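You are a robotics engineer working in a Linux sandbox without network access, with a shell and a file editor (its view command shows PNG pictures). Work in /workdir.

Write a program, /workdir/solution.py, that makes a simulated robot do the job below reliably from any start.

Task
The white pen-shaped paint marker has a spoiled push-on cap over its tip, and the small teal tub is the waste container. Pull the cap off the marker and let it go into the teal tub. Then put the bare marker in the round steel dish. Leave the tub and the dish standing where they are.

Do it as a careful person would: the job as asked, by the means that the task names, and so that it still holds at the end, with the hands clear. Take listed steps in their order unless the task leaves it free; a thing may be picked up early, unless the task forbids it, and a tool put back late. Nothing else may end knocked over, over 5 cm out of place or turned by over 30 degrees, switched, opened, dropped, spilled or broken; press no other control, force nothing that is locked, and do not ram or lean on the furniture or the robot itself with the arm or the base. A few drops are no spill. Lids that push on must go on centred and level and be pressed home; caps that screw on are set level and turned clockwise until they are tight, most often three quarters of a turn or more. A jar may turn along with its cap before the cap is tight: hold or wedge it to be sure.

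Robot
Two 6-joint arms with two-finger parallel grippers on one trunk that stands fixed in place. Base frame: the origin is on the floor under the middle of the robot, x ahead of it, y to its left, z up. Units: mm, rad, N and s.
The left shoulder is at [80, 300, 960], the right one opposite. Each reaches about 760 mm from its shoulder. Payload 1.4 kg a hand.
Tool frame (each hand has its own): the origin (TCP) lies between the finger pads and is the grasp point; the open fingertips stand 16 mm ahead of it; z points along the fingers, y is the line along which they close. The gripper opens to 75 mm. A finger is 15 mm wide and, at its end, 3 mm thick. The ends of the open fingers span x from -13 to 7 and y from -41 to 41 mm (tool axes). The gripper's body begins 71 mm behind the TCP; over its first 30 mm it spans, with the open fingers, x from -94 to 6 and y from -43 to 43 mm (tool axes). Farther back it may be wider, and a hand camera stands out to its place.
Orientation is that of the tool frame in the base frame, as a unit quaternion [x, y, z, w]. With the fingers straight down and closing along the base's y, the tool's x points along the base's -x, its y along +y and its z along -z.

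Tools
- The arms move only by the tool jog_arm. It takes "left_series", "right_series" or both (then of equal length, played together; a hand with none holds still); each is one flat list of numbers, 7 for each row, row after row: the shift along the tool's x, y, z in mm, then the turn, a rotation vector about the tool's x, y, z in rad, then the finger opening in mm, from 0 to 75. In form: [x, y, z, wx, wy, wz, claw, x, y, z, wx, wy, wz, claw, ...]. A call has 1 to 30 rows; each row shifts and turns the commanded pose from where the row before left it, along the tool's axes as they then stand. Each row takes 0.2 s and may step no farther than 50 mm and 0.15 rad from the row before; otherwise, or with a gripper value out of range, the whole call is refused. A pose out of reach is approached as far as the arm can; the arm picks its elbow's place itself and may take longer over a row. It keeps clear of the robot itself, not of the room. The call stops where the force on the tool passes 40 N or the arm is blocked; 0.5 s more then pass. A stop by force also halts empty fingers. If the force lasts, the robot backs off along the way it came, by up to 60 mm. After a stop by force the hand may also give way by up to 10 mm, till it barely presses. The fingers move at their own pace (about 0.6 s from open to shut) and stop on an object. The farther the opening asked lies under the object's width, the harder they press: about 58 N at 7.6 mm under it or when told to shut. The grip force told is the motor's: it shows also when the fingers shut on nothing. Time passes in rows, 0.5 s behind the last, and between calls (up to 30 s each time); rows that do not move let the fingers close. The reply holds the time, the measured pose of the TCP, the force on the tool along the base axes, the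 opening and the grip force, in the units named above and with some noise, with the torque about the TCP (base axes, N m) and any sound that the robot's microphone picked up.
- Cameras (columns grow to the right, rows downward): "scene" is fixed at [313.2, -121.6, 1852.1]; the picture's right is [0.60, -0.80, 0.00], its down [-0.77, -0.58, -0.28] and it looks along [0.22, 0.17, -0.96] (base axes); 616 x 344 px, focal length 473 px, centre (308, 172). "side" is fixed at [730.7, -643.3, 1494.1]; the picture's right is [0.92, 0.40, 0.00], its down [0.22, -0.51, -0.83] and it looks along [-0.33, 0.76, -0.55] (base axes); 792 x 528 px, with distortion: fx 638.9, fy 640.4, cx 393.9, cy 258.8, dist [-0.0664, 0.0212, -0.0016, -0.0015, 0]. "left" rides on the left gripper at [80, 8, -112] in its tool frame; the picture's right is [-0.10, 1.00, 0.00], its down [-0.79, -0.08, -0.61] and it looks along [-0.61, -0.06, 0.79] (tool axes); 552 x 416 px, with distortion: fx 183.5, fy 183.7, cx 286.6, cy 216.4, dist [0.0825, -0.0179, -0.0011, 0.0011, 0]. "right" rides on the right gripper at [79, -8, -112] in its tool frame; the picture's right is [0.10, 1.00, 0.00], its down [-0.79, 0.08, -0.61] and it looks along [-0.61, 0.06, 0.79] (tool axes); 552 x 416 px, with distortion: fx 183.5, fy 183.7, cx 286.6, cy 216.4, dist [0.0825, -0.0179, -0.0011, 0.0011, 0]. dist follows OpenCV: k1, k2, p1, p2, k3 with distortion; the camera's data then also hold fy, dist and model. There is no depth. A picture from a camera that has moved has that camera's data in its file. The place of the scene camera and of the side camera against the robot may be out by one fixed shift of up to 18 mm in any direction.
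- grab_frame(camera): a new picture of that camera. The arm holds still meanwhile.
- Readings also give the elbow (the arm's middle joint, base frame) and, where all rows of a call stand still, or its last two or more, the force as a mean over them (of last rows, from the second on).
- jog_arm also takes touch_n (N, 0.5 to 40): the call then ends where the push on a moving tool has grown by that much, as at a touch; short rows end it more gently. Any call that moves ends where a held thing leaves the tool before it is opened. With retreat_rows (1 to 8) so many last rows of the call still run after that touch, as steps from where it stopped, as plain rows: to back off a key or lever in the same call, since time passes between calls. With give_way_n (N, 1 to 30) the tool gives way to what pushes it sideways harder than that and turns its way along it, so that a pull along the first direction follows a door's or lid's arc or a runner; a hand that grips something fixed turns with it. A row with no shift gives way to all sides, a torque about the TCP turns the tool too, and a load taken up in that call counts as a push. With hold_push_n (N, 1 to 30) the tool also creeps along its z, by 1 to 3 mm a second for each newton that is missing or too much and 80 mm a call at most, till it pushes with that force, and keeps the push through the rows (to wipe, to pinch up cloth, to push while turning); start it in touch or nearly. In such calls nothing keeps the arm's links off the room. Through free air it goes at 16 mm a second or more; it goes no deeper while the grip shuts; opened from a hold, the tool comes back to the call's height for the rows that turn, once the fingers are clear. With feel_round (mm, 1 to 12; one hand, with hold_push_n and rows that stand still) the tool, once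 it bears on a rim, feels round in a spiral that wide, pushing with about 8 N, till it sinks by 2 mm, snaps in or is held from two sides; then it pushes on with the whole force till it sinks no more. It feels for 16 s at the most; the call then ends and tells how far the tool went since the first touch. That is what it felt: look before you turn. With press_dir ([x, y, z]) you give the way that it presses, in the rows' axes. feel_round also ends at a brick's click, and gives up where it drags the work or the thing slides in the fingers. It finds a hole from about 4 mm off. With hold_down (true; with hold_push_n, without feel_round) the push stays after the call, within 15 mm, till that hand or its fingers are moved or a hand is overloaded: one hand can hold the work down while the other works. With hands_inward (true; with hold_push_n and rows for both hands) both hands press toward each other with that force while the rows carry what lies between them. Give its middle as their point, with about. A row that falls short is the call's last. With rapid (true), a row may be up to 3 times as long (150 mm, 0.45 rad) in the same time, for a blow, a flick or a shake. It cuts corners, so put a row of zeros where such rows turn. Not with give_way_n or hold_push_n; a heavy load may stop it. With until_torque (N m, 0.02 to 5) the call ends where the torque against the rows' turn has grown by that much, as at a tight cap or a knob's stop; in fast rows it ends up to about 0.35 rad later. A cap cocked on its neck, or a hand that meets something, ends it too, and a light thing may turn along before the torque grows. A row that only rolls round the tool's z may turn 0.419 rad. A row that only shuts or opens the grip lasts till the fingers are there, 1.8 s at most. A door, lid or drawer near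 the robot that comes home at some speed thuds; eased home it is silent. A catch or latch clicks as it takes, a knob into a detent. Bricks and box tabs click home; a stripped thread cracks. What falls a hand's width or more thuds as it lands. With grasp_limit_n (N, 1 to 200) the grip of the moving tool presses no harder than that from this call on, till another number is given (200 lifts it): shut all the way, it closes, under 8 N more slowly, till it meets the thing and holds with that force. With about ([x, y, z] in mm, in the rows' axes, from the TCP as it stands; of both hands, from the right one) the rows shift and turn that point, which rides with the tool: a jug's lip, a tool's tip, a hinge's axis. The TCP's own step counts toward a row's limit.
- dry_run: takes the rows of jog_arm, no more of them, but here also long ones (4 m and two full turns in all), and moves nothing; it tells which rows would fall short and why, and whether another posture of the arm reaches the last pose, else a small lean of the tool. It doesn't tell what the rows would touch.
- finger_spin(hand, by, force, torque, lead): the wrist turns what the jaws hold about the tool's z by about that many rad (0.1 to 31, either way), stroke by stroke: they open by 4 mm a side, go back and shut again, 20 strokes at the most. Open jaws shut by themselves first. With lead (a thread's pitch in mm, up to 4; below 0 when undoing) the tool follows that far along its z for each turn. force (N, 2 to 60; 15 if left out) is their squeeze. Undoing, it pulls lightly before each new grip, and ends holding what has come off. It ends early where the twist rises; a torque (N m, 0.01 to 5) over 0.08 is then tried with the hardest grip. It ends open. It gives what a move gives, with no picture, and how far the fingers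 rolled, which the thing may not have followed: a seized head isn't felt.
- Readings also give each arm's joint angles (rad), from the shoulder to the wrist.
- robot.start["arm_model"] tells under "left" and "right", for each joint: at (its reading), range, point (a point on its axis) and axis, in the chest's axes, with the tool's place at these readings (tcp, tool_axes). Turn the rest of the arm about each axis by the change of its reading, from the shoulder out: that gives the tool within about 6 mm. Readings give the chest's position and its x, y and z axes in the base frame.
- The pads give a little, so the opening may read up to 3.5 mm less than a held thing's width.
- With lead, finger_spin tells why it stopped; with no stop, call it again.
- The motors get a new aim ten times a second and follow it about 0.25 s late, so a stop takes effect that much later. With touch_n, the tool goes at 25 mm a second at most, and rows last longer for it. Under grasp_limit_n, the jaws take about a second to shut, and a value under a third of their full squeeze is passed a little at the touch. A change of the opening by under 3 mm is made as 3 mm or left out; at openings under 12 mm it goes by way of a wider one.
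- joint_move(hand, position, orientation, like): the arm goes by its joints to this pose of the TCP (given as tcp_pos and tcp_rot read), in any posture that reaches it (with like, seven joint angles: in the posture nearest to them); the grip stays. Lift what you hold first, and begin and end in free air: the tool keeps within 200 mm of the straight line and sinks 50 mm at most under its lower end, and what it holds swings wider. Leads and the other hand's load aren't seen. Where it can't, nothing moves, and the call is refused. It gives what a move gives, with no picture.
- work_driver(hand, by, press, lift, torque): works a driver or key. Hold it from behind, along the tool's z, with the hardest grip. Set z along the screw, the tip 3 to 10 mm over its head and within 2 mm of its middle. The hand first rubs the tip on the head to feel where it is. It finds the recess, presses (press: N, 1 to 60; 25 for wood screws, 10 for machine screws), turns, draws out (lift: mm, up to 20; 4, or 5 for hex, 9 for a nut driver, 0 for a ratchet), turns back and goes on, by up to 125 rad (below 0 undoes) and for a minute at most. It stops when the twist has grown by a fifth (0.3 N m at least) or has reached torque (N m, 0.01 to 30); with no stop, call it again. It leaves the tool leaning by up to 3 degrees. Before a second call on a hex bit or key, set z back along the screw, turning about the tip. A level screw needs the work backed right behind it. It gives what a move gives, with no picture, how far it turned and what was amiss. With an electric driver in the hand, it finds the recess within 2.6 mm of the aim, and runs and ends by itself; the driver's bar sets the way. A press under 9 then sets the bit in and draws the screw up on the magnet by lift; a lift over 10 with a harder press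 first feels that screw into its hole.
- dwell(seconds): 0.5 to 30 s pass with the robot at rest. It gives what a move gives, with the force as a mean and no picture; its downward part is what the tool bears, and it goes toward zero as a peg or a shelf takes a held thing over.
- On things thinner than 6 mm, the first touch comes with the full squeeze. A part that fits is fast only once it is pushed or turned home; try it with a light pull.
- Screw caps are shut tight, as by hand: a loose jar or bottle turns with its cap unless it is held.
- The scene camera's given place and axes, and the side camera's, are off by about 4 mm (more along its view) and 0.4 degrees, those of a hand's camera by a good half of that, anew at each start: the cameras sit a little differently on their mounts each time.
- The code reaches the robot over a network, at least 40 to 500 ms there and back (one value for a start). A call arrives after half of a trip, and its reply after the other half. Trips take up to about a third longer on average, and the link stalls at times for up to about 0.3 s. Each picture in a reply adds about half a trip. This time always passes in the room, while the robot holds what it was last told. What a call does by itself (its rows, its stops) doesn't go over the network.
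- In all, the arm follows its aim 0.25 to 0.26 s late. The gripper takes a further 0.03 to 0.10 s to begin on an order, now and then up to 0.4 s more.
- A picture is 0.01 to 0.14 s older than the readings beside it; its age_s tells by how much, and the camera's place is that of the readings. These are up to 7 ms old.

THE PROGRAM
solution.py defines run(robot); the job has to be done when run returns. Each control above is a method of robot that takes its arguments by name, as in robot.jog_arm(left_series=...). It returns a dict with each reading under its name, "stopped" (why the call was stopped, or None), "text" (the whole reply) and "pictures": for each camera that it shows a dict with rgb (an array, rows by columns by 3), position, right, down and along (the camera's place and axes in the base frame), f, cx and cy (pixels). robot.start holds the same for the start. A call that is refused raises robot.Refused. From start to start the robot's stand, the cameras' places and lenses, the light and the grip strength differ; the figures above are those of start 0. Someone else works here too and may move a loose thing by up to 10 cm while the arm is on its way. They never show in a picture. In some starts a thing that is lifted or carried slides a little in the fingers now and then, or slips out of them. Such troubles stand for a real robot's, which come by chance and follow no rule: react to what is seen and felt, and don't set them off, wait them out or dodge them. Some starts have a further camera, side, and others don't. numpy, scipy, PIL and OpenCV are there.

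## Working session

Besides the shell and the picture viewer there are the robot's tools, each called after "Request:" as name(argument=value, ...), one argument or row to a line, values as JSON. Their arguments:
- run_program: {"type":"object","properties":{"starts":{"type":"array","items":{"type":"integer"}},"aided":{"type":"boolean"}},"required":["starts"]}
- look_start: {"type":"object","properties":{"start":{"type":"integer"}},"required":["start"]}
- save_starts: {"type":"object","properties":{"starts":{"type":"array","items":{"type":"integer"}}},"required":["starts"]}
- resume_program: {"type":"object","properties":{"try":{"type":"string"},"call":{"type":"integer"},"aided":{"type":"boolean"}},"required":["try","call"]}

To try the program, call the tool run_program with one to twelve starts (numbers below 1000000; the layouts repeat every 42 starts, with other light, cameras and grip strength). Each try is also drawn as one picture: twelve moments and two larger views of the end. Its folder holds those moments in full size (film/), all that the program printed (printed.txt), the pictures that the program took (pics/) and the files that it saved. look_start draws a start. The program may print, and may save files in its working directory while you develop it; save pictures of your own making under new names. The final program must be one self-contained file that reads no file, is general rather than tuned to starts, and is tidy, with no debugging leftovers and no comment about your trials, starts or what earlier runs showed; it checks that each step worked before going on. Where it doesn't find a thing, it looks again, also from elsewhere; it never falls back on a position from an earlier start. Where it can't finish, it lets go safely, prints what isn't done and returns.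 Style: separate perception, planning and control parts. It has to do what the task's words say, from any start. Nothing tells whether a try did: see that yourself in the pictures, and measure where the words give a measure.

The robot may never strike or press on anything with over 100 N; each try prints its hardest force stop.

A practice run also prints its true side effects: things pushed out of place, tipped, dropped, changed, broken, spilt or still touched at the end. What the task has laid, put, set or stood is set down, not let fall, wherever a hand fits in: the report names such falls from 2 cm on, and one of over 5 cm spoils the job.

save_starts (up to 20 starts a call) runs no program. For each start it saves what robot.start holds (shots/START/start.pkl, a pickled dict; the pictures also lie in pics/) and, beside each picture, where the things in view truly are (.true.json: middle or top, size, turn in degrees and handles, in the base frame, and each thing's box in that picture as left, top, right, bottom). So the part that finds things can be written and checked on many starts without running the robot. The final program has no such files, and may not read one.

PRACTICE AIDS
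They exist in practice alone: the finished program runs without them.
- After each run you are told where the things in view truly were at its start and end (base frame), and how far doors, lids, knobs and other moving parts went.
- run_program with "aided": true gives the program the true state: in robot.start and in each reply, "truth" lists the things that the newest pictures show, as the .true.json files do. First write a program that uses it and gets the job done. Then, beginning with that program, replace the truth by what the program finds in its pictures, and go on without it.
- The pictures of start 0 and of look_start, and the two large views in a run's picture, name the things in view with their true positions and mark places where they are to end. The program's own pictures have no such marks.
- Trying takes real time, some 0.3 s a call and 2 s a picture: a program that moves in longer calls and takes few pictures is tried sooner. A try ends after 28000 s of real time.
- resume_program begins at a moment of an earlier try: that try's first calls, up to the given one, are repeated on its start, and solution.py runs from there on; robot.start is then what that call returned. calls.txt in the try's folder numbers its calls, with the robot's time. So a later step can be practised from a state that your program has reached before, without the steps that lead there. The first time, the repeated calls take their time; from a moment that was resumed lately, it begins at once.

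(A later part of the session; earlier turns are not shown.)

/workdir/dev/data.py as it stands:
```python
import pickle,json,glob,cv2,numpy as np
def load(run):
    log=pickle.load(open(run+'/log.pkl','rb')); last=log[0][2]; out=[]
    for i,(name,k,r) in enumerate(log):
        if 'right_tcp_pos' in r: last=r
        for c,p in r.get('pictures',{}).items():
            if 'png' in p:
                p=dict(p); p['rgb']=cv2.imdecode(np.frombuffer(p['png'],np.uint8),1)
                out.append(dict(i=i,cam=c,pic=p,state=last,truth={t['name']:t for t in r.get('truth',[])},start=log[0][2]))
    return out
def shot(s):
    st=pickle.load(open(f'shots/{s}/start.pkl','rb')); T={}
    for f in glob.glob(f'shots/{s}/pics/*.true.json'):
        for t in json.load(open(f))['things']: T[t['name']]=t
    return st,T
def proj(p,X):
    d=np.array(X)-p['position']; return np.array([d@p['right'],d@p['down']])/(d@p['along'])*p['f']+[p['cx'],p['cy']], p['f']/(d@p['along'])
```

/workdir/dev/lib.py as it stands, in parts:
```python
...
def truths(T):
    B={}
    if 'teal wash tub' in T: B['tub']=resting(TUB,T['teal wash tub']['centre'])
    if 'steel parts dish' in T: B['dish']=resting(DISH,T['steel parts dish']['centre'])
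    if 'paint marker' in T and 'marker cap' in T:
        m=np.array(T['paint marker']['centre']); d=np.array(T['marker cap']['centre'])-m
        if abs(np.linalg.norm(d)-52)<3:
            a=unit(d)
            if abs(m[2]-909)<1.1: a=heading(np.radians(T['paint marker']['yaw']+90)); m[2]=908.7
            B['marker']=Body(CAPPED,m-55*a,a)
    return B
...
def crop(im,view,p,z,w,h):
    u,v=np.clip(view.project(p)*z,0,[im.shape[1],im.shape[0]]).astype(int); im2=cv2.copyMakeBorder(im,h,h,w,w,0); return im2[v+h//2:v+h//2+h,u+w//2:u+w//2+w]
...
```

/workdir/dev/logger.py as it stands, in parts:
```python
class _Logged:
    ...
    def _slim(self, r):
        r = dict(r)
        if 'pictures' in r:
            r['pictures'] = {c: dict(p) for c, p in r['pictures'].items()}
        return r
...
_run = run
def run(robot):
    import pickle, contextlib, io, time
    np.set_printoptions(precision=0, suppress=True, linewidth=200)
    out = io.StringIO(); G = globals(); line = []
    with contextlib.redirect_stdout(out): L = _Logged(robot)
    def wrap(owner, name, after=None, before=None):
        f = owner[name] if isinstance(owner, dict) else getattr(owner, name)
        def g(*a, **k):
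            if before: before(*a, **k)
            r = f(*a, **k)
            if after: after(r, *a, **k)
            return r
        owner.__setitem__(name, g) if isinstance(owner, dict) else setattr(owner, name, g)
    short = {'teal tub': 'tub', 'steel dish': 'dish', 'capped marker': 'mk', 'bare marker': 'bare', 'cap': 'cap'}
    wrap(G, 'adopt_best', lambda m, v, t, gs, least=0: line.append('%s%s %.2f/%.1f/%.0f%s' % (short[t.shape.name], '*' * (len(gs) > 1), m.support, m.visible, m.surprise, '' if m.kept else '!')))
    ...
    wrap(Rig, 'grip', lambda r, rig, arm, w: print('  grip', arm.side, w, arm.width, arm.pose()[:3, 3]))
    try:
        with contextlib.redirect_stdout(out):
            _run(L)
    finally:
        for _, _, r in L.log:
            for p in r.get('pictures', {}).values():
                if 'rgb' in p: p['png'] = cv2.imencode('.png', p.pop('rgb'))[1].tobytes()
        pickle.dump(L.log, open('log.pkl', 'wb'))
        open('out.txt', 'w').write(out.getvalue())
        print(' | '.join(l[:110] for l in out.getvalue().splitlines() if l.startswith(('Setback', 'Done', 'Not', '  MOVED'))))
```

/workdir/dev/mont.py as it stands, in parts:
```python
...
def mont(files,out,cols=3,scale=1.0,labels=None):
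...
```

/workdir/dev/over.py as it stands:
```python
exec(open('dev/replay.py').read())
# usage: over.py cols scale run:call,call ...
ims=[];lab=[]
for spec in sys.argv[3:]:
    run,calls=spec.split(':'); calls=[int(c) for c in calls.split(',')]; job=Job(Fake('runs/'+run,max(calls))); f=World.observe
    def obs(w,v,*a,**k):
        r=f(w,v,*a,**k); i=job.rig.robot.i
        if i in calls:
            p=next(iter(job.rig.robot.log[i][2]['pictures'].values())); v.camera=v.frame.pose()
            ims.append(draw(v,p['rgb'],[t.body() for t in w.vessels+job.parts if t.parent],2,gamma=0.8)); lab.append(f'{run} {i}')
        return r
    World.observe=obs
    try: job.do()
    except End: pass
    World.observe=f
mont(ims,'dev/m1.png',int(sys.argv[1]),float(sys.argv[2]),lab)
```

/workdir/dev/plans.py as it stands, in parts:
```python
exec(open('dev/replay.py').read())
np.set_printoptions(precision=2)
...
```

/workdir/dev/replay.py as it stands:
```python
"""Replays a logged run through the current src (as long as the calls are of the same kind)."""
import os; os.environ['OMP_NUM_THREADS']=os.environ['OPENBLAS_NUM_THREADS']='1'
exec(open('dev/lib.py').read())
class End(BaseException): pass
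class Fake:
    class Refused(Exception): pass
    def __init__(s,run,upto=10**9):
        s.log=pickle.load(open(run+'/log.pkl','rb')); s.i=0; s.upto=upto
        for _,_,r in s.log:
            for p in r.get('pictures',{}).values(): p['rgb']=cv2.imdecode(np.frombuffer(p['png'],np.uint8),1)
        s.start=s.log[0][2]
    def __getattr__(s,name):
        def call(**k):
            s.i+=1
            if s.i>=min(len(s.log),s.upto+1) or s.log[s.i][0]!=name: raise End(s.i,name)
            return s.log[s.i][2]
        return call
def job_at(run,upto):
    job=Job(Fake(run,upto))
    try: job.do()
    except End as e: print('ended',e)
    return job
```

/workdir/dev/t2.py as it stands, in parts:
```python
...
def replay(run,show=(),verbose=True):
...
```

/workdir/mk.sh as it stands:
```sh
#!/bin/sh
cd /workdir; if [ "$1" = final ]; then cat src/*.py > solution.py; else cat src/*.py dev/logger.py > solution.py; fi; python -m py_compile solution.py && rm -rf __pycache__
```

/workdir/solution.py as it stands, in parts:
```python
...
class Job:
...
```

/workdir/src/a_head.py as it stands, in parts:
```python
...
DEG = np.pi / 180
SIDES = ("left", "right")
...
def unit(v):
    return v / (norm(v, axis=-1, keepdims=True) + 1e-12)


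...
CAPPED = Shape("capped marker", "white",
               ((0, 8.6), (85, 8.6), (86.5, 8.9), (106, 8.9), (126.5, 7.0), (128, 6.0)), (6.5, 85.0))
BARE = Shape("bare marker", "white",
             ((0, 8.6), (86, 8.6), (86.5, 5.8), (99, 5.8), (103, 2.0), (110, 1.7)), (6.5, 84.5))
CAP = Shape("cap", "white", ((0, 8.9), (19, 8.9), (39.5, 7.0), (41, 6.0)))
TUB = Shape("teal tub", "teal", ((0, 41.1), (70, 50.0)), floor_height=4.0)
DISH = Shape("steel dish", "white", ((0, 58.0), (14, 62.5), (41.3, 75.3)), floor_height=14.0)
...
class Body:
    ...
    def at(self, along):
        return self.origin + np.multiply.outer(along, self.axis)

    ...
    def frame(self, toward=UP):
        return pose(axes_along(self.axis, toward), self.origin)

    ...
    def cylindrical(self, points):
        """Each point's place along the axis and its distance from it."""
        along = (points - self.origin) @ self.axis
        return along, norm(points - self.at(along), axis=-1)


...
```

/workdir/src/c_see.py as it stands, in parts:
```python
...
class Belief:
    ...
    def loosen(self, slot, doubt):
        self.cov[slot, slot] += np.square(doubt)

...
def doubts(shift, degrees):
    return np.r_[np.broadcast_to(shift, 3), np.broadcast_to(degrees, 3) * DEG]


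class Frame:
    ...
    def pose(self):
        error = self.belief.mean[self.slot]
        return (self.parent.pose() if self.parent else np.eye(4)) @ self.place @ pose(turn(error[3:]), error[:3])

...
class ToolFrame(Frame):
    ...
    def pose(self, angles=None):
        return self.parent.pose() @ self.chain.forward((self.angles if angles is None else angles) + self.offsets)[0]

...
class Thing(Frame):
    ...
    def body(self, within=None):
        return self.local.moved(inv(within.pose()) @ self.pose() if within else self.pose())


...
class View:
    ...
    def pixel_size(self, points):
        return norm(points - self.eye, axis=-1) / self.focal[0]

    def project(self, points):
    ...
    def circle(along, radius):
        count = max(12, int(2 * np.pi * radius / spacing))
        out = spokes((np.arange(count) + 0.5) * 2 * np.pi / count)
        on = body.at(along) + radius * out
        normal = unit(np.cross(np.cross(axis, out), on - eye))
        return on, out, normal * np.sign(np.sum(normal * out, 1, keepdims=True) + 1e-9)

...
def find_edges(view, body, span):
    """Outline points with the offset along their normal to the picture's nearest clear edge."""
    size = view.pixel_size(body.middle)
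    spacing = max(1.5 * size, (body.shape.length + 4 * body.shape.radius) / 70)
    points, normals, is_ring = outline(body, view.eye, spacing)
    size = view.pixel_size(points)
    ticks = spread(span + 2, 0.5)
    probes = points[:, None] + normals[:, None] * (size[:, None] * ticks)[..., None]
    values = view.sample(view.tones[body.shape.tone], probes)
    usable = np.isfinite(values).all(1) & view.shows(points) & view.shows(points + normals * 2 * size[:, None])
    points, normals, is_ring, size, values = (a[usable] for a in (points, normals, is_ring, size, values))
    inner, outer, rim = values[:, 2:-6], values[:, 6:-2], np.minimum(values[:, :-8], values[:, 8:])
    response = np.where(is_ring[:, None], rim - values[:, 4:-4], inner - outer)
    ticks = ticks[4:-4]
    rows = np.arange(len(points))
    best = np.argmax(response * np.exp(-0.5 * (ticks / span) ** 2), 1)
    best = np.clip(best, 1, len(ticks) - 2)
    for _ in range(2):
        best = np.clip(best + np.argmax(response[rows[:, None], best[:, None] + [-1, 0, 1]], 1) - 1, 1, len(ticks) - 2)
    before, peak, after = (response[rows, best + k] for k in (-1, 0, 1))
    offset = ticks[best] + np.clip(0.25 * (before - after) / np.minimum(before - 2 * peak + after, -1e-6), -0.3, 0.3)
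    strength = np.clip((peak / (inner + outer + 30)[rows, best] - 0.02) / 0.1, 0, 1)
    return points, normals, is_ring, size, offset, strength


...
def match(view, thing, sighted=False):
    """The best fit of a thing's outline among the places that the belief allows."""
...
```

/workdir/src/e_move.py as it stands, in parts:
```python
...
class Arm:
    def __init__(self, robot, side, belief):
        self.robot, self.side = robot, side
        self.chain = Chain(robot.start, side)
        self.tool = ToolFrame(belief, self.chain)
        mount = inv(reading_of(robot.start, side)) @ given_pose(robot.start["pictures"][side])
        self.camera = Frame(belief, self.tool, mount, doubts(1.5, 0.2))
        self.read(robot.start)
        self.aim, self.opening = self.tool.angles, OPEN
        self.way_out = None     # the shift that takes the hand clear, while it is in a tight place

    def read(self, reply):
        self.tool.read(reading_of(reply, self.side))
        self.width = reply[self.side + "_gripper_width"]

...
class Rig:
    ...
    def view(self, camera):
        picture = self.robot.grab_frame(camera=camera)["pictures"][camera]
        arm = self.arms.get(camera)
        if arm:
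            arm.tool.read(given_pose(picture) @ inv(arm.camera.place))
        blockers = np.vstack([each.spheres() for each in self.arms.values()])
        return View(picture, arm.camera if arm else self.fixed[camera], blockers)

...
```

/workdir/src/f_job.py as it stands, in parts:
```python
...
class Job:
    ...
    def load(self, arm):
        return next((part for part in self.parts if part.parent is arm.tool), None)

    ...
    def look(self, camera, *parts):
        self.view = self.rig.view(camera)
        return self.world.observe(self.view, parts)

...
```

```bash
cd /workdir && head -42 runs/014_start0/out.txt | cut -c1-190; echo; sed -n 8,75p runs/014_start1/out.txt | cut -c1-190
```

```text
STEP recover call 0 t 0
  grip left 44.0 44.0 [398. 302. 885.]
  grip right 44.0 44.0 [ 394. -302.  884.]
 5 sc: tub 0.99/1.0/1, dish 0.92/1.0/1, mk* 0.95/1.0/0 [ 610. -140.  913.]e[ 1.  0. -0.]
 6 si: tub 0.99/1.0/1, dish 0.94/1.0/2, mk 0.99/1.0/2 [ 613. -147.  913.]e[-0. -0. -0.]
 7 le: tub 0.86/1.0/1, dish 0.98/1.0/3, mk 0.69/0.6/1 [ 612. -149.  909.]e[-0. -1. -0.]
 8 ri: tub 1.00/1.0/1, dish 0.65/0.8/0, mk 0.90/1.0/0 [ 614. -149.  910.]e[-0. -1. -0.]
STEP pick call 8 t 6.7
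PLAN Pick left 130.1 16 0.11 -0.64 0.96
PLAN Pick right 0.3 16 0.00 -0.01 0.74
 10 sc: tub 0.99/1.0/0, dish 0.92/1.0/1, mk 0.60/0.4/0 [ 614. -149.  910.]e[-0. -0. -0.]
 11 ri: tub 1.00/1.0/2, dish 0.75/0.5/1, mk 0.95/1.0/1 [ 618. -149.  911.]e[-0. -0. -0.]
 14 ri: mk* 0.95/1.0/1, tub 1.00/0.8/3, mk 1.00/1.0/2 [ 618. -148.  910.]e[-1. -0. -0.]
 19 ri: tub 0.98/0.7/1, mk 0.99/1.0/3 [ 619. -149.  911.]e[-1. -0. -0.]
  grip right 0 16.2 [ 576. -150.  913.]
 25 ri: tub 1.00/1.0/4, mk 0.89/0.6/2 [ 591. -151.  971.]e[-3. -0.  1.]h43@18
STEP hand_over call 25 t 31.5
PLAN Meet left 11.9 543 -170 989 1.01 1.41 2.00 62 -3.11 -0.48 0.79
 27 ri: tub 0.92/1.0/3, dish 0.64/0.9/1, mk 0.97/0.6/2 [ 533. -167.  993.]e[-2. -3.  1.]h43@20
 29 le: tub 0.99/0.7/2, dish 0.00/0.0/0!, mk 0.67/0.7/7!, mk* 0.89/1.0/5 [ 527. -191.  992.]e[ -6. -29.   0.]h9@17
 32 le: tub 0.00/0.0/0!, dish 0.00/0.0/0!, mk 0.72/0.8/23!, mk* 0.92/0.6/1 [ 514. -205.  997.]e[-19. -43.   5.]h-20@15
Setback: the capped marker has moved.
STEP recover call 32 t 56.0
  grip left 44.0 44.0 [ 519. -149.  997.]
  MOVED teal wash tub [620.0, -50.0, 935.0] [623.0, -47.0, 935.0]
  grip right 0 16.2 [ 494. -175. 1008.]
PLAN Wait right 2.0 -0.08 -0.61 53 0.09 0.50 -0.04
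 38 sc: tub 0.35/1.0/1!, tub 0.99/1.0/0, dish 0.93/1.0/1
 39 si: tub 0.99/1.0/0, dish 0.85/1.0/0
 40 le: tub 0.83/1.0/0, dish 0.96/1.0/0
 41 ri: tub 1.00/1.0/1
PLAN Wait right 2.0 0.35 -0.05 52 0.04 0.53 0.00
STEP hand_over call 41 t 73.8
PLAN Meet left 120.4 540 -148 984 1.09 1.45 1.56 16 -1.56 -0.99 0.83
Setback: the hands can't meet.
STEP recover call 41 t 73.8
  grip left 44.0 44.0 [ 382.  312. 1060.]
  grip right 0 16.2 [ 560. -254.  970.]
PLAN Wait right 2.0 -1.01 -0.04 54 0.07 0.51 -0.09
 44 sc: tub 0.98/1.0/0, dish 0.93/1.0/1
 45 si: tub 0.99/1.0/0, dish 0.84/1.0/0
 46 le: tub 0.84/1.0/0, dish 0.97/1.0/0

STEP pick call 8 t 6.6
PLAN Pick left 335.0 25 -0.52 -0.05 0.95
PLAN Pick right 0.2 16 0.00 0.00 0.76
 10 sc: tub 1.00/1.0/0, dish 0.96/1.0/1, mk 0.98/1.0/1 [ 658. -152.  906.]e[-0. -0. -0.]
 11 ri: tub 0.99/1.0/1, dish 0.73/0.5/1, mk 0.95/1.0/2 [ 661. -151.  907.]e[-0. -0. -0.]
 14 ri: mk* 0.95/1.0/1, tub 1.00/0.8/4, mk 1.00/1.0/3 [ 661. -151.  907.]e[-1. -0. -0.]
 16 ri: tub 0.99/0.8/0, mk 1.00/1.0/2 [ 662. -151.  908.]e[-1. -0. -0.]
  grip right 0 16.3 [ 620. -152.  913.]
 21 ri: tub 1.00/1.0/13, mk 0.88/0.6/2 [ 633. -156.  960.]e[-2.  1.  0.]h45@20
STEP hand_over call 21 t 26.9
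PLAN Meet left 11.6 591 -170 984 1.05 1.37 2.00 64 -3.04 -0.44 0.78
 23 ri: tub 0.92/1.0/1, dish 0.62/0.9/1, mk 0.92/0.6/2 [ 580. -171.  994.]e[-3. -1.  1.]h45@22
 25 le: tub 0.99/0.7/1, dish 0.00/0.0/0!, mk 0.76/0.8/13 [ 582. -172.  992.]e[-1. -4.  1.]h42@20
 27 le: tub 1.00/0.3/2, dish 0.00/0.0/0!, mk 0.78/0.8/8 [ 582. -174.  992.]e[ 1. -5.  0.]h43@19
 29 le: tub 1.00/0.2/0!, dish 0.00/0.0/0!, mk 0.63/0.9/4!, mk* 0.96/1.0/3 [ 577. -196.  994.]e[ -4. -28.   2.]h15@21
Setback: the capped marker has moved.
STEP recover call 29 t 51.0
  grip left 44.0 43.9 [ 576. -163.  998.]
  grip right 0 16.3 [ 545. -186. 1008.]
PLAN Wait right 1.3 0.18 0.02 29 0.02 0.65 -0.03
 35 sc: tub 1.00/1.0/0, dish 0.96/1.0/1
 36 si: tub 0.94/0.5/0, dish 0.97/1.0/0
 37 le: tub 0.88/1.0/0, dish 0.93/1.0/1
 38 ri: tub 1.00/1.0/0
PLAN Wait right 1.2 -0.37 0.44 30 -0.01 0.62 -0.02
STEP hand_over call 38 t 68.6
PLAN Meet left 17.0 592 -129 1039 1.16 1.48 2.00 68 -3.11 -0.45 0.82
 40 ri: tub 0.94/0.6/0, dish 0.74/1.0/1, mk 0.48/0.6/4!, mk* 1.00/1.0/5 [ 580.  -90. 1040.]e[-7.  5.  5.]h55@22
 42 le: tub 0.98/1.0/0, dish 0.84/0.3/0!, mk 0.85/0.8/25 [ 583.  -98. 1038.]e[-5. -1.  3.]h46@23
 44 le: tub 0.98/0.9/0, dish 0.73/0.1/0!, mk 0.96/0.9/2 [ 581.  -97. 1039.]e[-6. -1.  4.]h45@24
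 47 le: tub 0.98/0.8/0, dish 1.00/0.2/1!, mk 0.98/0.9/0 [ 582.  -98. 1039.]e[-6. -1.  3.]h45@23
  grip left 0 16.3 [ 589.  -93. 1036.]
  grip right 44.0 44.2 [ 552. -119. 1051.]
 53 le: tub 0.94/0.6/0, dish 0.94/0.2/0!, mk 0.91/0.7/0 [ 583.  -99. 1038.]e[-5. -1.  3.]h47@69
STEP uncap call 53 t 103.7
PLAN Meet right 5.6 570 -174 974 -0.94 1.12 1.26 106 -0.80 -0.74 -0.52
 57 le: tub 0.00/0.0/0!, dish 0.00/0.0/0!, mk 0.67/0.8/0!, mk* 0.81/0.9/15 [ 581. -165.  970.]e[ 5. -3. -5.]h60@65
 59 ri: tub 0.94/0.3/1, dish 0.00/0.0/0!, mk 0.59/0.5/25!, mk* 1.00/0.5/3 [ 577. -163.  976.]e[ 2. -0.  1.]h45@70
 63 ri: tub 0.93/0.7/1, dish 0.00/0.0/0!, mk 0.83/0.8/1 [ 576. -164.  977.]e[0. 0. 2.]h45@70
 67 ri: tub 0.90/0.7/0, dish 0.00/0.0/0!, mk 0.85/0.8/0 [ 576. -164.  977.]e[ 1. -0.  2.]h45@70
  grip right 0 17.0 [ 570. -215.  974.]
  TEXT 76 ['heard: pop']
STEP bin_cap call 76 t 155.1
PLAN Wait left 0.5 0.13 -0.96 9 0.03 0.80 0.13
 78 sc: tub 1.00/1.0/0, dish 0.95/1.0/0
PLAN Drop right 5.9 0.61 0.61 84 0.33 1.09 0.00
 81 ri: tub 0.99/0.7/2, dish 0.69/0.6/0
 84 ri: tub 0.98/0.9/12
  grip right 30.0 29.9 [661. -46. 981.]
 89 sc: tub 1.00/1.0/0, dish 0.95/1.0/0, cap* 0.98/0.7/0 [671. 362. 906.]e[  8. 408. -15.]
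 90 si: tub 1.00/1.0/0, dish 0.98/1.0/0, cap 0.00/0.9/0!, cap* 1.00/0.5/1 [702. 400. 906.]e[ 39. 446. -15.]
 91 le: tub 0.00/0.1/0!, cap 0.19/1.0/8! [702. 400. 906.]e[ 39. 446. -15.]
 92 ri: tub 1.00/1.0/1, dish 0.61/1.0/2, cap 0.00/0.6/0!, cap* 0.54/0.4/0! [702. 400. 905.]e[ 39. 446. -15.]
PLAN Wait left 0.5 -0.34 -0.20 8 -0.00 0.81 -0.02
STEP pick call 92 t 182.6
PLAN Pick right 1754.9 13 0.11 3.04 -0.52
Setback: no hand can take the cap where it lies.
STEP recover call 92 t 182.6
  grip right 30.0 29.9 [ 384. -313. 1063.]
  grip left 0 16.3 [648. 334. 970.]
PLAN Wait left 0.5 -0.19 -0.41 6 -0.04 0.79 0.10
 95 sc: tub 1.00/1.0/0, dish 0.96/1.0/0, cap 0.00/1.0/0!, cap* 0.99/0.6/0 [671. 361. 905.]e[  8. 407. -15.]
 96 si: tub 1.00/1.0/0, dish 0.98/1.0/0, cap 0.00/1.0/0!, cap* 0.95/0.6/1 [640. 412. 905.]e[-24. 458. -15.]
 97 le: tub 0.62/0.3/10!, cap 0.34/1.0/10! [640. 412. 905.]e[-24. 458. -15.]
 98 ri: tub 1.00/1.0/1, dish 0.62/1.0/0, cap 0.00/0.0/0! [640. 412. 905.]e[-24. 458. -15.]
PLAN Wait left 0.5 -0.21 0.08 11 0.10 0.80 -0.10
STEP pick call 98 t 190.8
PLAN Pick right 1636.3 12 0.11 3.33 -0.52
```

```bash
cd /workdir && python dev/over.py 3 0.55 014_start0:27,29,32 014_start1:25,29,57
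```

```text
Setback: the capped marker has moved.
```

View /workdir/dev/m1.png

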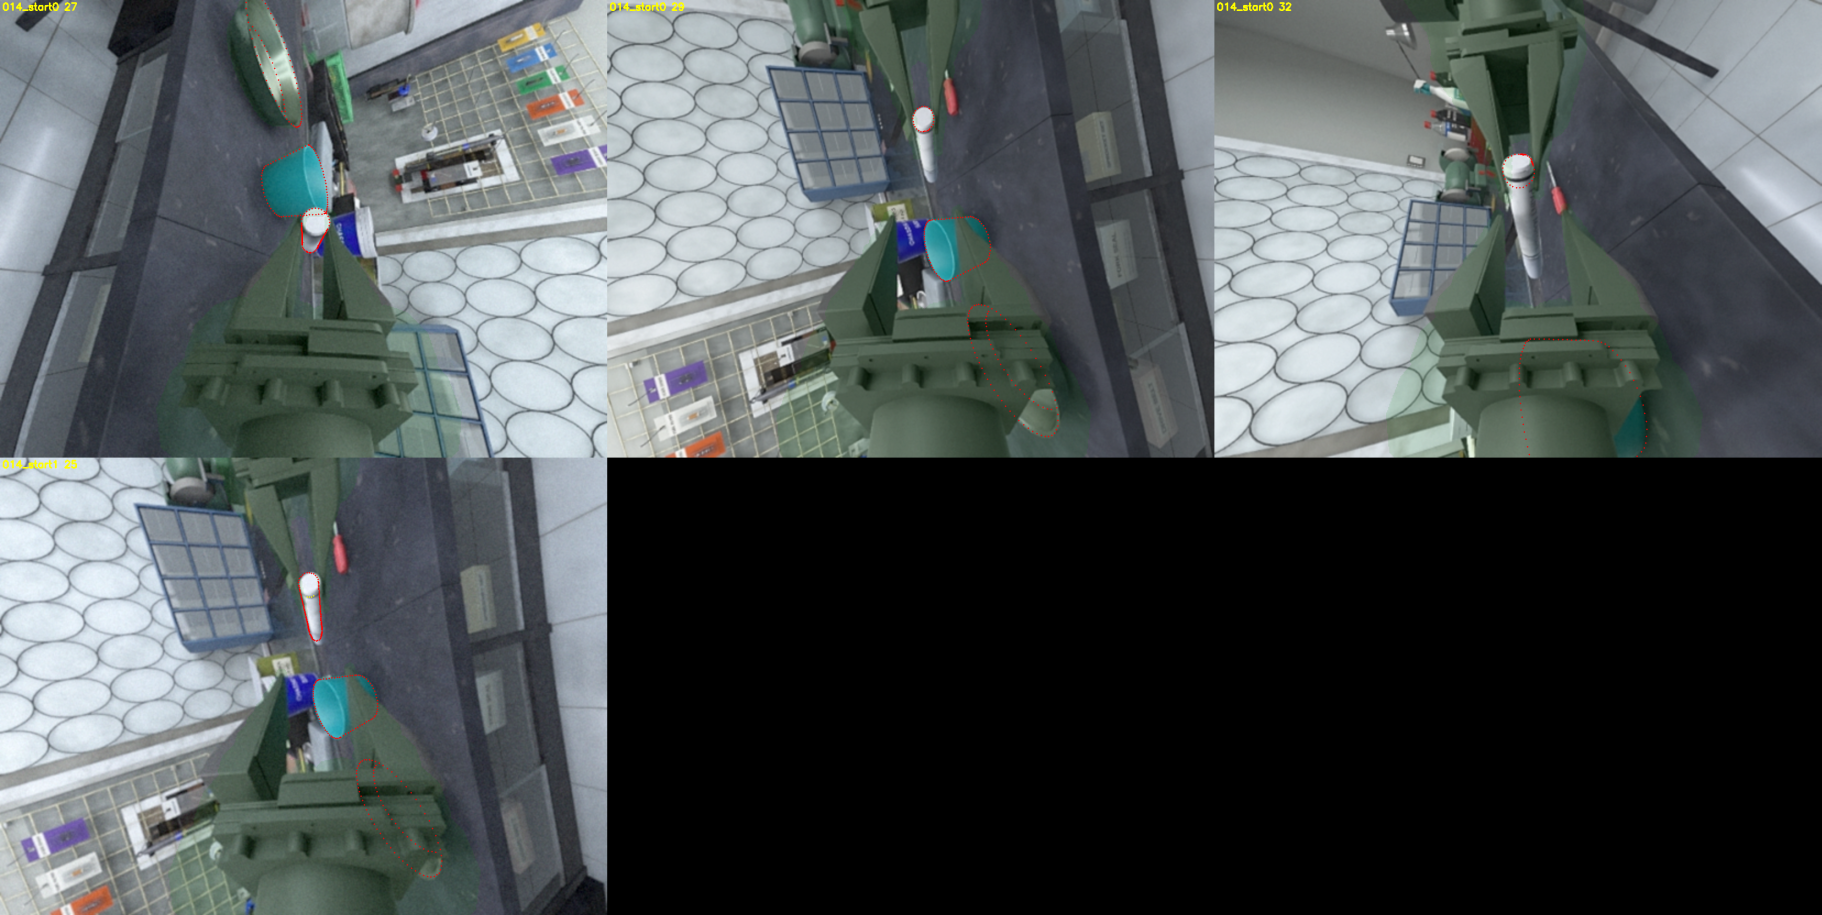

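```bash
cd /workdir && sed -i 's/        self.robot, self.side = robot, side/        self.side = side/' src/e_move.py && python - <<'E'
s=open('/workdir/dev/logger.py').read()
s=s.replace("    try:\n        with contextlib.redirect_stdout(out):\n            _run(L)","""    snaps = []
    class P(pickle.Pickler):
        def persistent_id(s, o):
            if o is L: return 'robot'
            if isinstance(o, View): return 'view'
            if isinstance(o, Shape): return 'shape:' + o.name
            if isinstance(o, type) and G.get(o.__name__) is o and o.__module__ == Job.__module__: return 'class:' + o.__name__
        def reducer_override(s, o):
            t = type(o)
            if t.__module__ == Job.__module__ and G.get(t.__name__) is t: return object.__new__, (t,), dict(vars(o))
            return NotImplemented
    def snap(job, camera, *parts):
        b = io.BytesIO(); P(b).dump((job, camera, parts)); snaps.append((len(L.log), b.getvalue()))
    wrap(Job, 'look', before=snap)
    try:
        with contextlib.redirect_stdout(out):
            _run(L)""").replace("        pickle.dump(L.log, open('log.pkl', 'wb'))","        pickle.dump(L.log, open('log.pkl', 'wb')); pickle.dump(snaps, open('snaps.pkl', 'wb'))")
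open('/workdir/dev/logger.py','w').write(s)
E
./mk.sh; cat > dev/resnap.py <<'E'
import os,sys; os.environ['OMP_NUM_THREADS']=os.environ['OPENBLAS_NUM_THREADS']='1'
run=os.path.abspath(sys.argv[1]); src=open('dev/replay.py').read().replace("exec(open('dev/lib.py').read())","import pickle")
exec(open('solution.py').read().replace("def run(robot):\n    import","def run2(robot):\n    import")); exec(src.replace('def job_at','def job_at_'))
os.makedirs('/tmp/rs'+str(os.getpid()),exist_ok=True); os.chdir('/tmp/rs'+str(os.getpid()))
d=os.path.abspath('/workdir/'+sys.argv[1]); f=Fake(d)
try: run2(f)
except End as e: print('ended',e)
os.system('cp snaps.pkl '+d); print(f.i,len(f.log))
E
(for s in 0 2 4; do python dev/resnap.py runs/014_start$s | cut -c1-50; done) & (for s in 1 3; do python dev/resnap.py runs/014_start$s | cut -c1-50; done); wait; ls -la runs/014_start*/snaps.pkl
```

```text
Setback: the capped marker has moved. | Setback: n
125 126
Setback: the capped marker has moved. |   MOVED te
100 101
Setback: the capped marker has moved. | Setback: t
226 227
Setback: the capped marker has moved. | Setback: t
200 201
Setback: the right camera does not show the capped
135 136
-rw-r--r-- 1 agent agent 3045312 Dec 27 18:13 runs/014_start0/snaps.pkl
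-rw-r--r-- 1 agent agent 2936270 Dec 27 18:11 runs/014_start1/snaps.pkl
-rw-r--r-- 1 agent agent 4744710 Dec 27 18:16 runs/014_start2/snaps.pkl
-rw-r--r-- 1 agent agent 5628538 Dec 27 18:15 runs/014_start3/snaps.pkl
-rw-r--r-- 1 agent agent 3226679 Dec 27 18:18 runs/014_start4/snaps.pkl
```

```bash
cd /workdir && cat > dev/snap.py <<'E'
import os; os.environ['OMP_NUM_THREADS']=os.environ['OPENBLAS_NUM_THREADS']='1'
exec(open('dev/lib.py').read())
import io
class One:
    def __init__(s,r): s.r=r
    def grab_frame(s,camera): return s.r
class U(pickle.Unpickler):
    def persistent_load(s,p):
        if p.startswith('class:'): return globals()[p[6:]]
        if p.startswith('shape:'): return next(x for x in (CAPPED,BARE,CAP,TUB,DISH) if x.name==p[6:])
def snaps(run,calls=None):
    log=pickle.load(open(f'runs/{run}/log.pkl','rb')); T={}; Ts=[]
    for _,_,r in log: T={**T,**{t['name']:t for t in r.get('truth',[])}}; Ts.append(T)
    for i,b in pickle.load(open(f'runs/{run}/snaps.pkl','rb')):
        if (calls and i not in calls) or i>=len(log): continue
        r=log[i][2]; job,cam,parts=U(io.BytesIO(b)).load(); p=r['pictures'][cam]; p['rgb']=cv2.imdecode(np.frombuffer(p['png'],np.uint8),1)
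        job.rig.robot=One(r); yield i,job,cam,parts,p,Ts[i]
def true_axis(T):
    d=np.subtract(T['marker cap']['centre'],T['paint marker']['centre']); return unit(d) if abs(norm(d)-52)<3 else None
def zoom(view,rgb,body,z=6,size=(360,420)):
    im=cv2.resize(np.ascontiguousarray(rgb[...,::-1]),None,fx=z,fy=z,interpolation=cv2.INTER_CUBIC)
    P,N,ring,sz,off,st=find_edges(view,body,2)[:6]
    for (u,v),o,s_,k in zip((view.project(P)+0.5)*z-0.5,off,st,ring):
        cv2.circle(im,(int(round(u)),int(round(v))),2,(0,0,255) if abs(o)>1 else (0,255,0) if s_>0.6 else (0,200,255),-1 if not k else 1)
    return crop(im,view,body.at(body.shape.length*0.4),z,*size)
def specs(args):
    for a in args:
        run,_,c=a.partition(':')
        for x in snaps(run,[int(k) for k in c.split(',')] if c else None): yield (run,)+x
E
cat > dev/z2.py <<'E'
exec(open('dev/snap.py').read())
ims=[];lab=[]
for run,i,job,cam,parts,p,T in specs(sys.argv[3:]):
    if sys.argv[2]=='look': job.look(cam,*parts); v=job.view; t=parts[0]
    else:
        job.look(cam); v=job.view; t=parts[0]; m=match(v,t); job.world.belief.mean=m.mean; v.camera=v.frame.pose(); print(run,i,'%.2f %.2f %.0f'%(m.support,m.visible,m.surprise))
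    ims.append(zoom(v,p['rgb'],t.body(),5,(300,460))); lab.append(f'{run[-2:]} {i} {cam[0]}')
mont(ims,'dev/m1.png',int(sys.argv[1]),1,lab)
E
python dev/z2.py 6 none 014_start0:29 014_start1:25,27,29,40,57
```

```text
014_start0 29 0.69 0.67 8
014_start1 25 0.86 0.82 17
014_start1 27 0.59 0.80 6
014_start1 29 0.60 0.85 2
014_start1 40 0.43 0.62 2
014_start1 57 0.66 0.77 0
```

View /workdir/dev/m1.png

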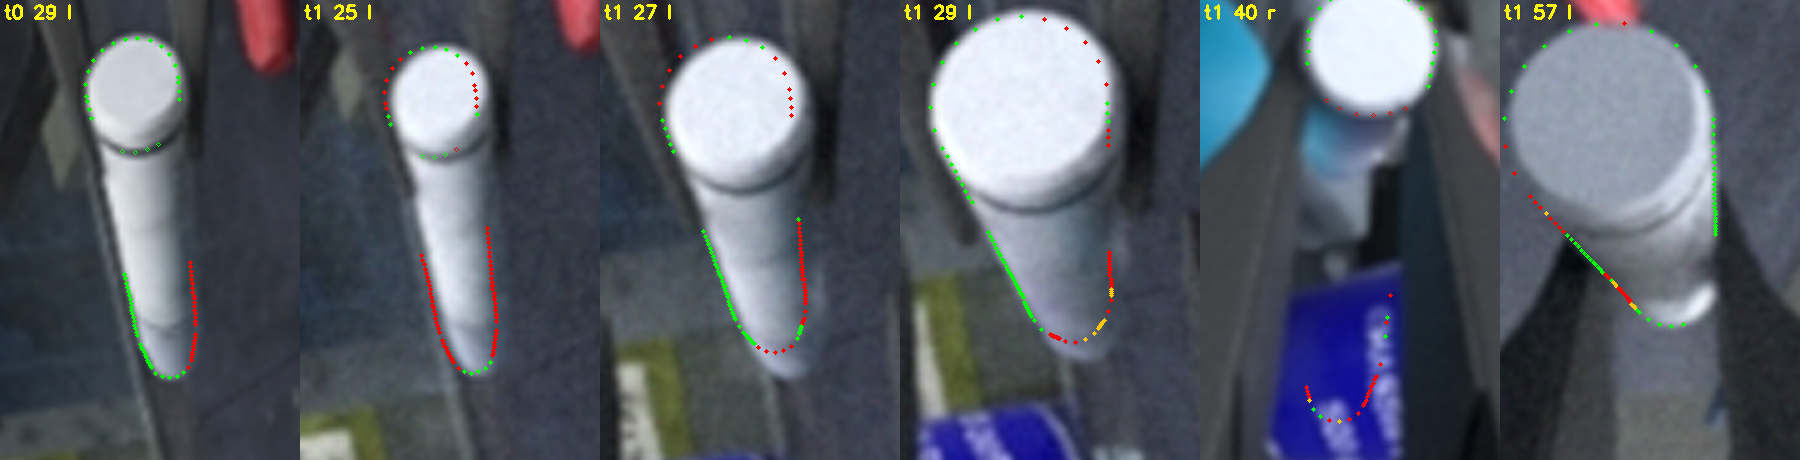

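```bash
cd /workdir && python - <<'E'
s=open('src/c_see.py').read()
s=s.replace('''    best = np.argmax(response * np.exp(-0.5 * (ticks / span) ** 2), 1)
    best = np.clip(best, 1, len(ticks) - 2)
    for _ in range(2):
        best = np.clip(best + np.argmax(response[rows[:, None], best[:, None] + [-1, 0, 1]], 1) - 1, 1, len(ticks) - 2)
''','''    relative = response / (inner + outer + 30)      # so a silhouette beats the shading just inside it
    best = np.clip(np.argmax(relative * np.exp(-0.5 * (ticks / span) ** 2), 1), 1, len(ticks) - 2)
    for values in (relative, response):
        best = np.clip(best + np.argmax(values[rows[:, None], best[:, None] + [-1, 0, 1]], 1) - 1, 1, len(ticks) - 2)
''').replace("(peak / (inner + outer + 30)[rows, best] - 0.02)","(relative[rows, best] - 0.02)")
open('src/c_see.py','w').write(s)
E
cat > dev/tune2.py <<'E'
exec(open('dev/snap.py').read())
R=[]
for run,i,job,cam,parts,p,T in specs(sys.argv[1:]):
    if cam not in SIDES or not parts or parts[0] is not job.marker or job.marker.shape is not CAPPED or not job.marker.parent: continue
    t=job.marker; ax=true_axis(T)
    if ax is None or t.body().axis@ax<np.cos(8*DEG): continue
    job.look(cam); v=job.view; b=job.world.belief
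    if v.pixel_size(t.body().middle)>1.3: continue
    b.loosen(t.slot,doubts(2,1.5))
    for k in range(2): m=match(v,t); b.mean=m.mean; v.camera=v.frame.pose()
    if m.support<0.7: continue
    body=t.body(); P,N,ring,sz,off,st=find_edges(v,body,2)[:6]; al=body.cylindrical(P)[0]
    for a,n,r,z,o,s in zip(al,N@body.axis,ring,sz,off,st):
        if s>0.8 and abs(o)<2: R.append((a,n,r,z,o,b.mean[0],isinstance(t.parent,ToolFrame)))
R=np.array(R); print(len(R),'bias',np.median(R[:,5]))
for held in (0,1):
  print('held',held)
  for lo,hi in ((-1,0.3),(0.3,6),(6,20),(20,40),(40,60),(60,84),(87,96),(96,106),(106,116),(116,126),(126,129)):
    k=(R[:,0]>lo)&(R[:,0]<hi)&(R[:,2]==0)&(R[:,6]==held)
    if k.sum()>5: print(' ',lo,hi,k.sum(),'mm %.2f'%np.median(R[k,4]*R[k,3]),'iqr px',np.percentile(R[k,4],[25,50,75]).round(2).tolist())
  for a in CAPPED.rings:
    k=(abs(R[:,0]-a)<0.1)&(R[:,2]==1)&(R[:,6]==held); print('  ring',a,k.sum(),np.median(R[k,4]*R[k,3]))
E
python dev/tune2.py 014_start0 014_start1 014_start2 014_start3 014_start4; python dev/z2.py 6 none 014_start0:29 014_start1:25,27,29,57,59
```

```text
4020 bias 0.24451788195528645
held 0
  -1 0.3 130 mm 0.30 iqr px [0.25, 0.37, 0.47]
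  0.3 6 60 mm 0.40 iqr px [0.31, 0.48, 0.62]
  6 20 100 mm 0.37 iqr px [0.21, 0.42, 0.7]
  20 40 180 mm 0.53 iqr px [0.42, 0.56, 0.7]
  40 60 160 mm 0.56 iqr px [0.43, 0.54, 0.64]
  60 84 220 mm 0.59 iqr px [0.42, 0.49, 0.6]
  87 96 80 mm 0.19 iqr px [0.04, 0.16, 0.2]
  96 106 96 mm 0.01 iqr px [-0.07, 0.01, 0.16]
  106 116 90 mm 0.40 iqr px [0.2, 0.29, 0.37]
  116 126 100 mm 0.51 iqr px [0.26, 0.36, 0.4]
  126 129 52 mm 0.64 iqr px [0.38, 0.44, 0.57]
  ring 6.5 5 -0.3309592101452042
  ring 85.0 0 nan
held 1
  -1 0.3 380 mm 0.00 iqr px [-0.27, 0.0, 0.2]
  0.3 6 175 mm 0.08 iqr px [-0.21, 0.12, 0.2]
  6 20 220 mm 0.04 iqr px [-0.27, 0.06, 0.37]
  20 40 245 mm 0.11 iqr px [-0.08, 0.16, 0.38]
  40 60 215 mm 0.20 iqr px [-0.05, 0.22, 0.52]
  60 84 396 mm 0.33 iqr px [0.19, 0.34, 0.55]
  87 96 161 mm -0.01 iqr px [-0.18, -0.01, 0.2]
  96 106 272 mm -0.10 iqr px [-0.29, -0.09, 0.16]
  106 116 167 mm 0.05 iqr px [-0.05, 0.04, 0.26]
  116 126 199 mm 0.06 iqr px [-0.04, 0.05, 0.22]
  126 129 127 mm 0.08 iqr px [-0.16, 0.07, 0.26]
  ring 6.5 45 0.031376031016729096
  ring 85.0 45 -0.0002266659882233513
014_start0 29 0.77 0.67 6
014_start1 25 0.86 0.81 15
014_start1 27 0.75 0.80 6
014_start1 29 0.73 0.87 18
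014_start1 57 0.67 0.77 1
014_start1 59 0.27 0.51 7
numpy/_core/fromnumeric.py:3860: RuntimeWarning: Mean of empty slice.
  return _methods._mean(a, axis=axis, dtype=dtype,
numpy/_core/_methods.py:144: RuntimeWarning: invalid value encountered in scalar divide
  ret = ret.dtype.type(ret / rcount)
```

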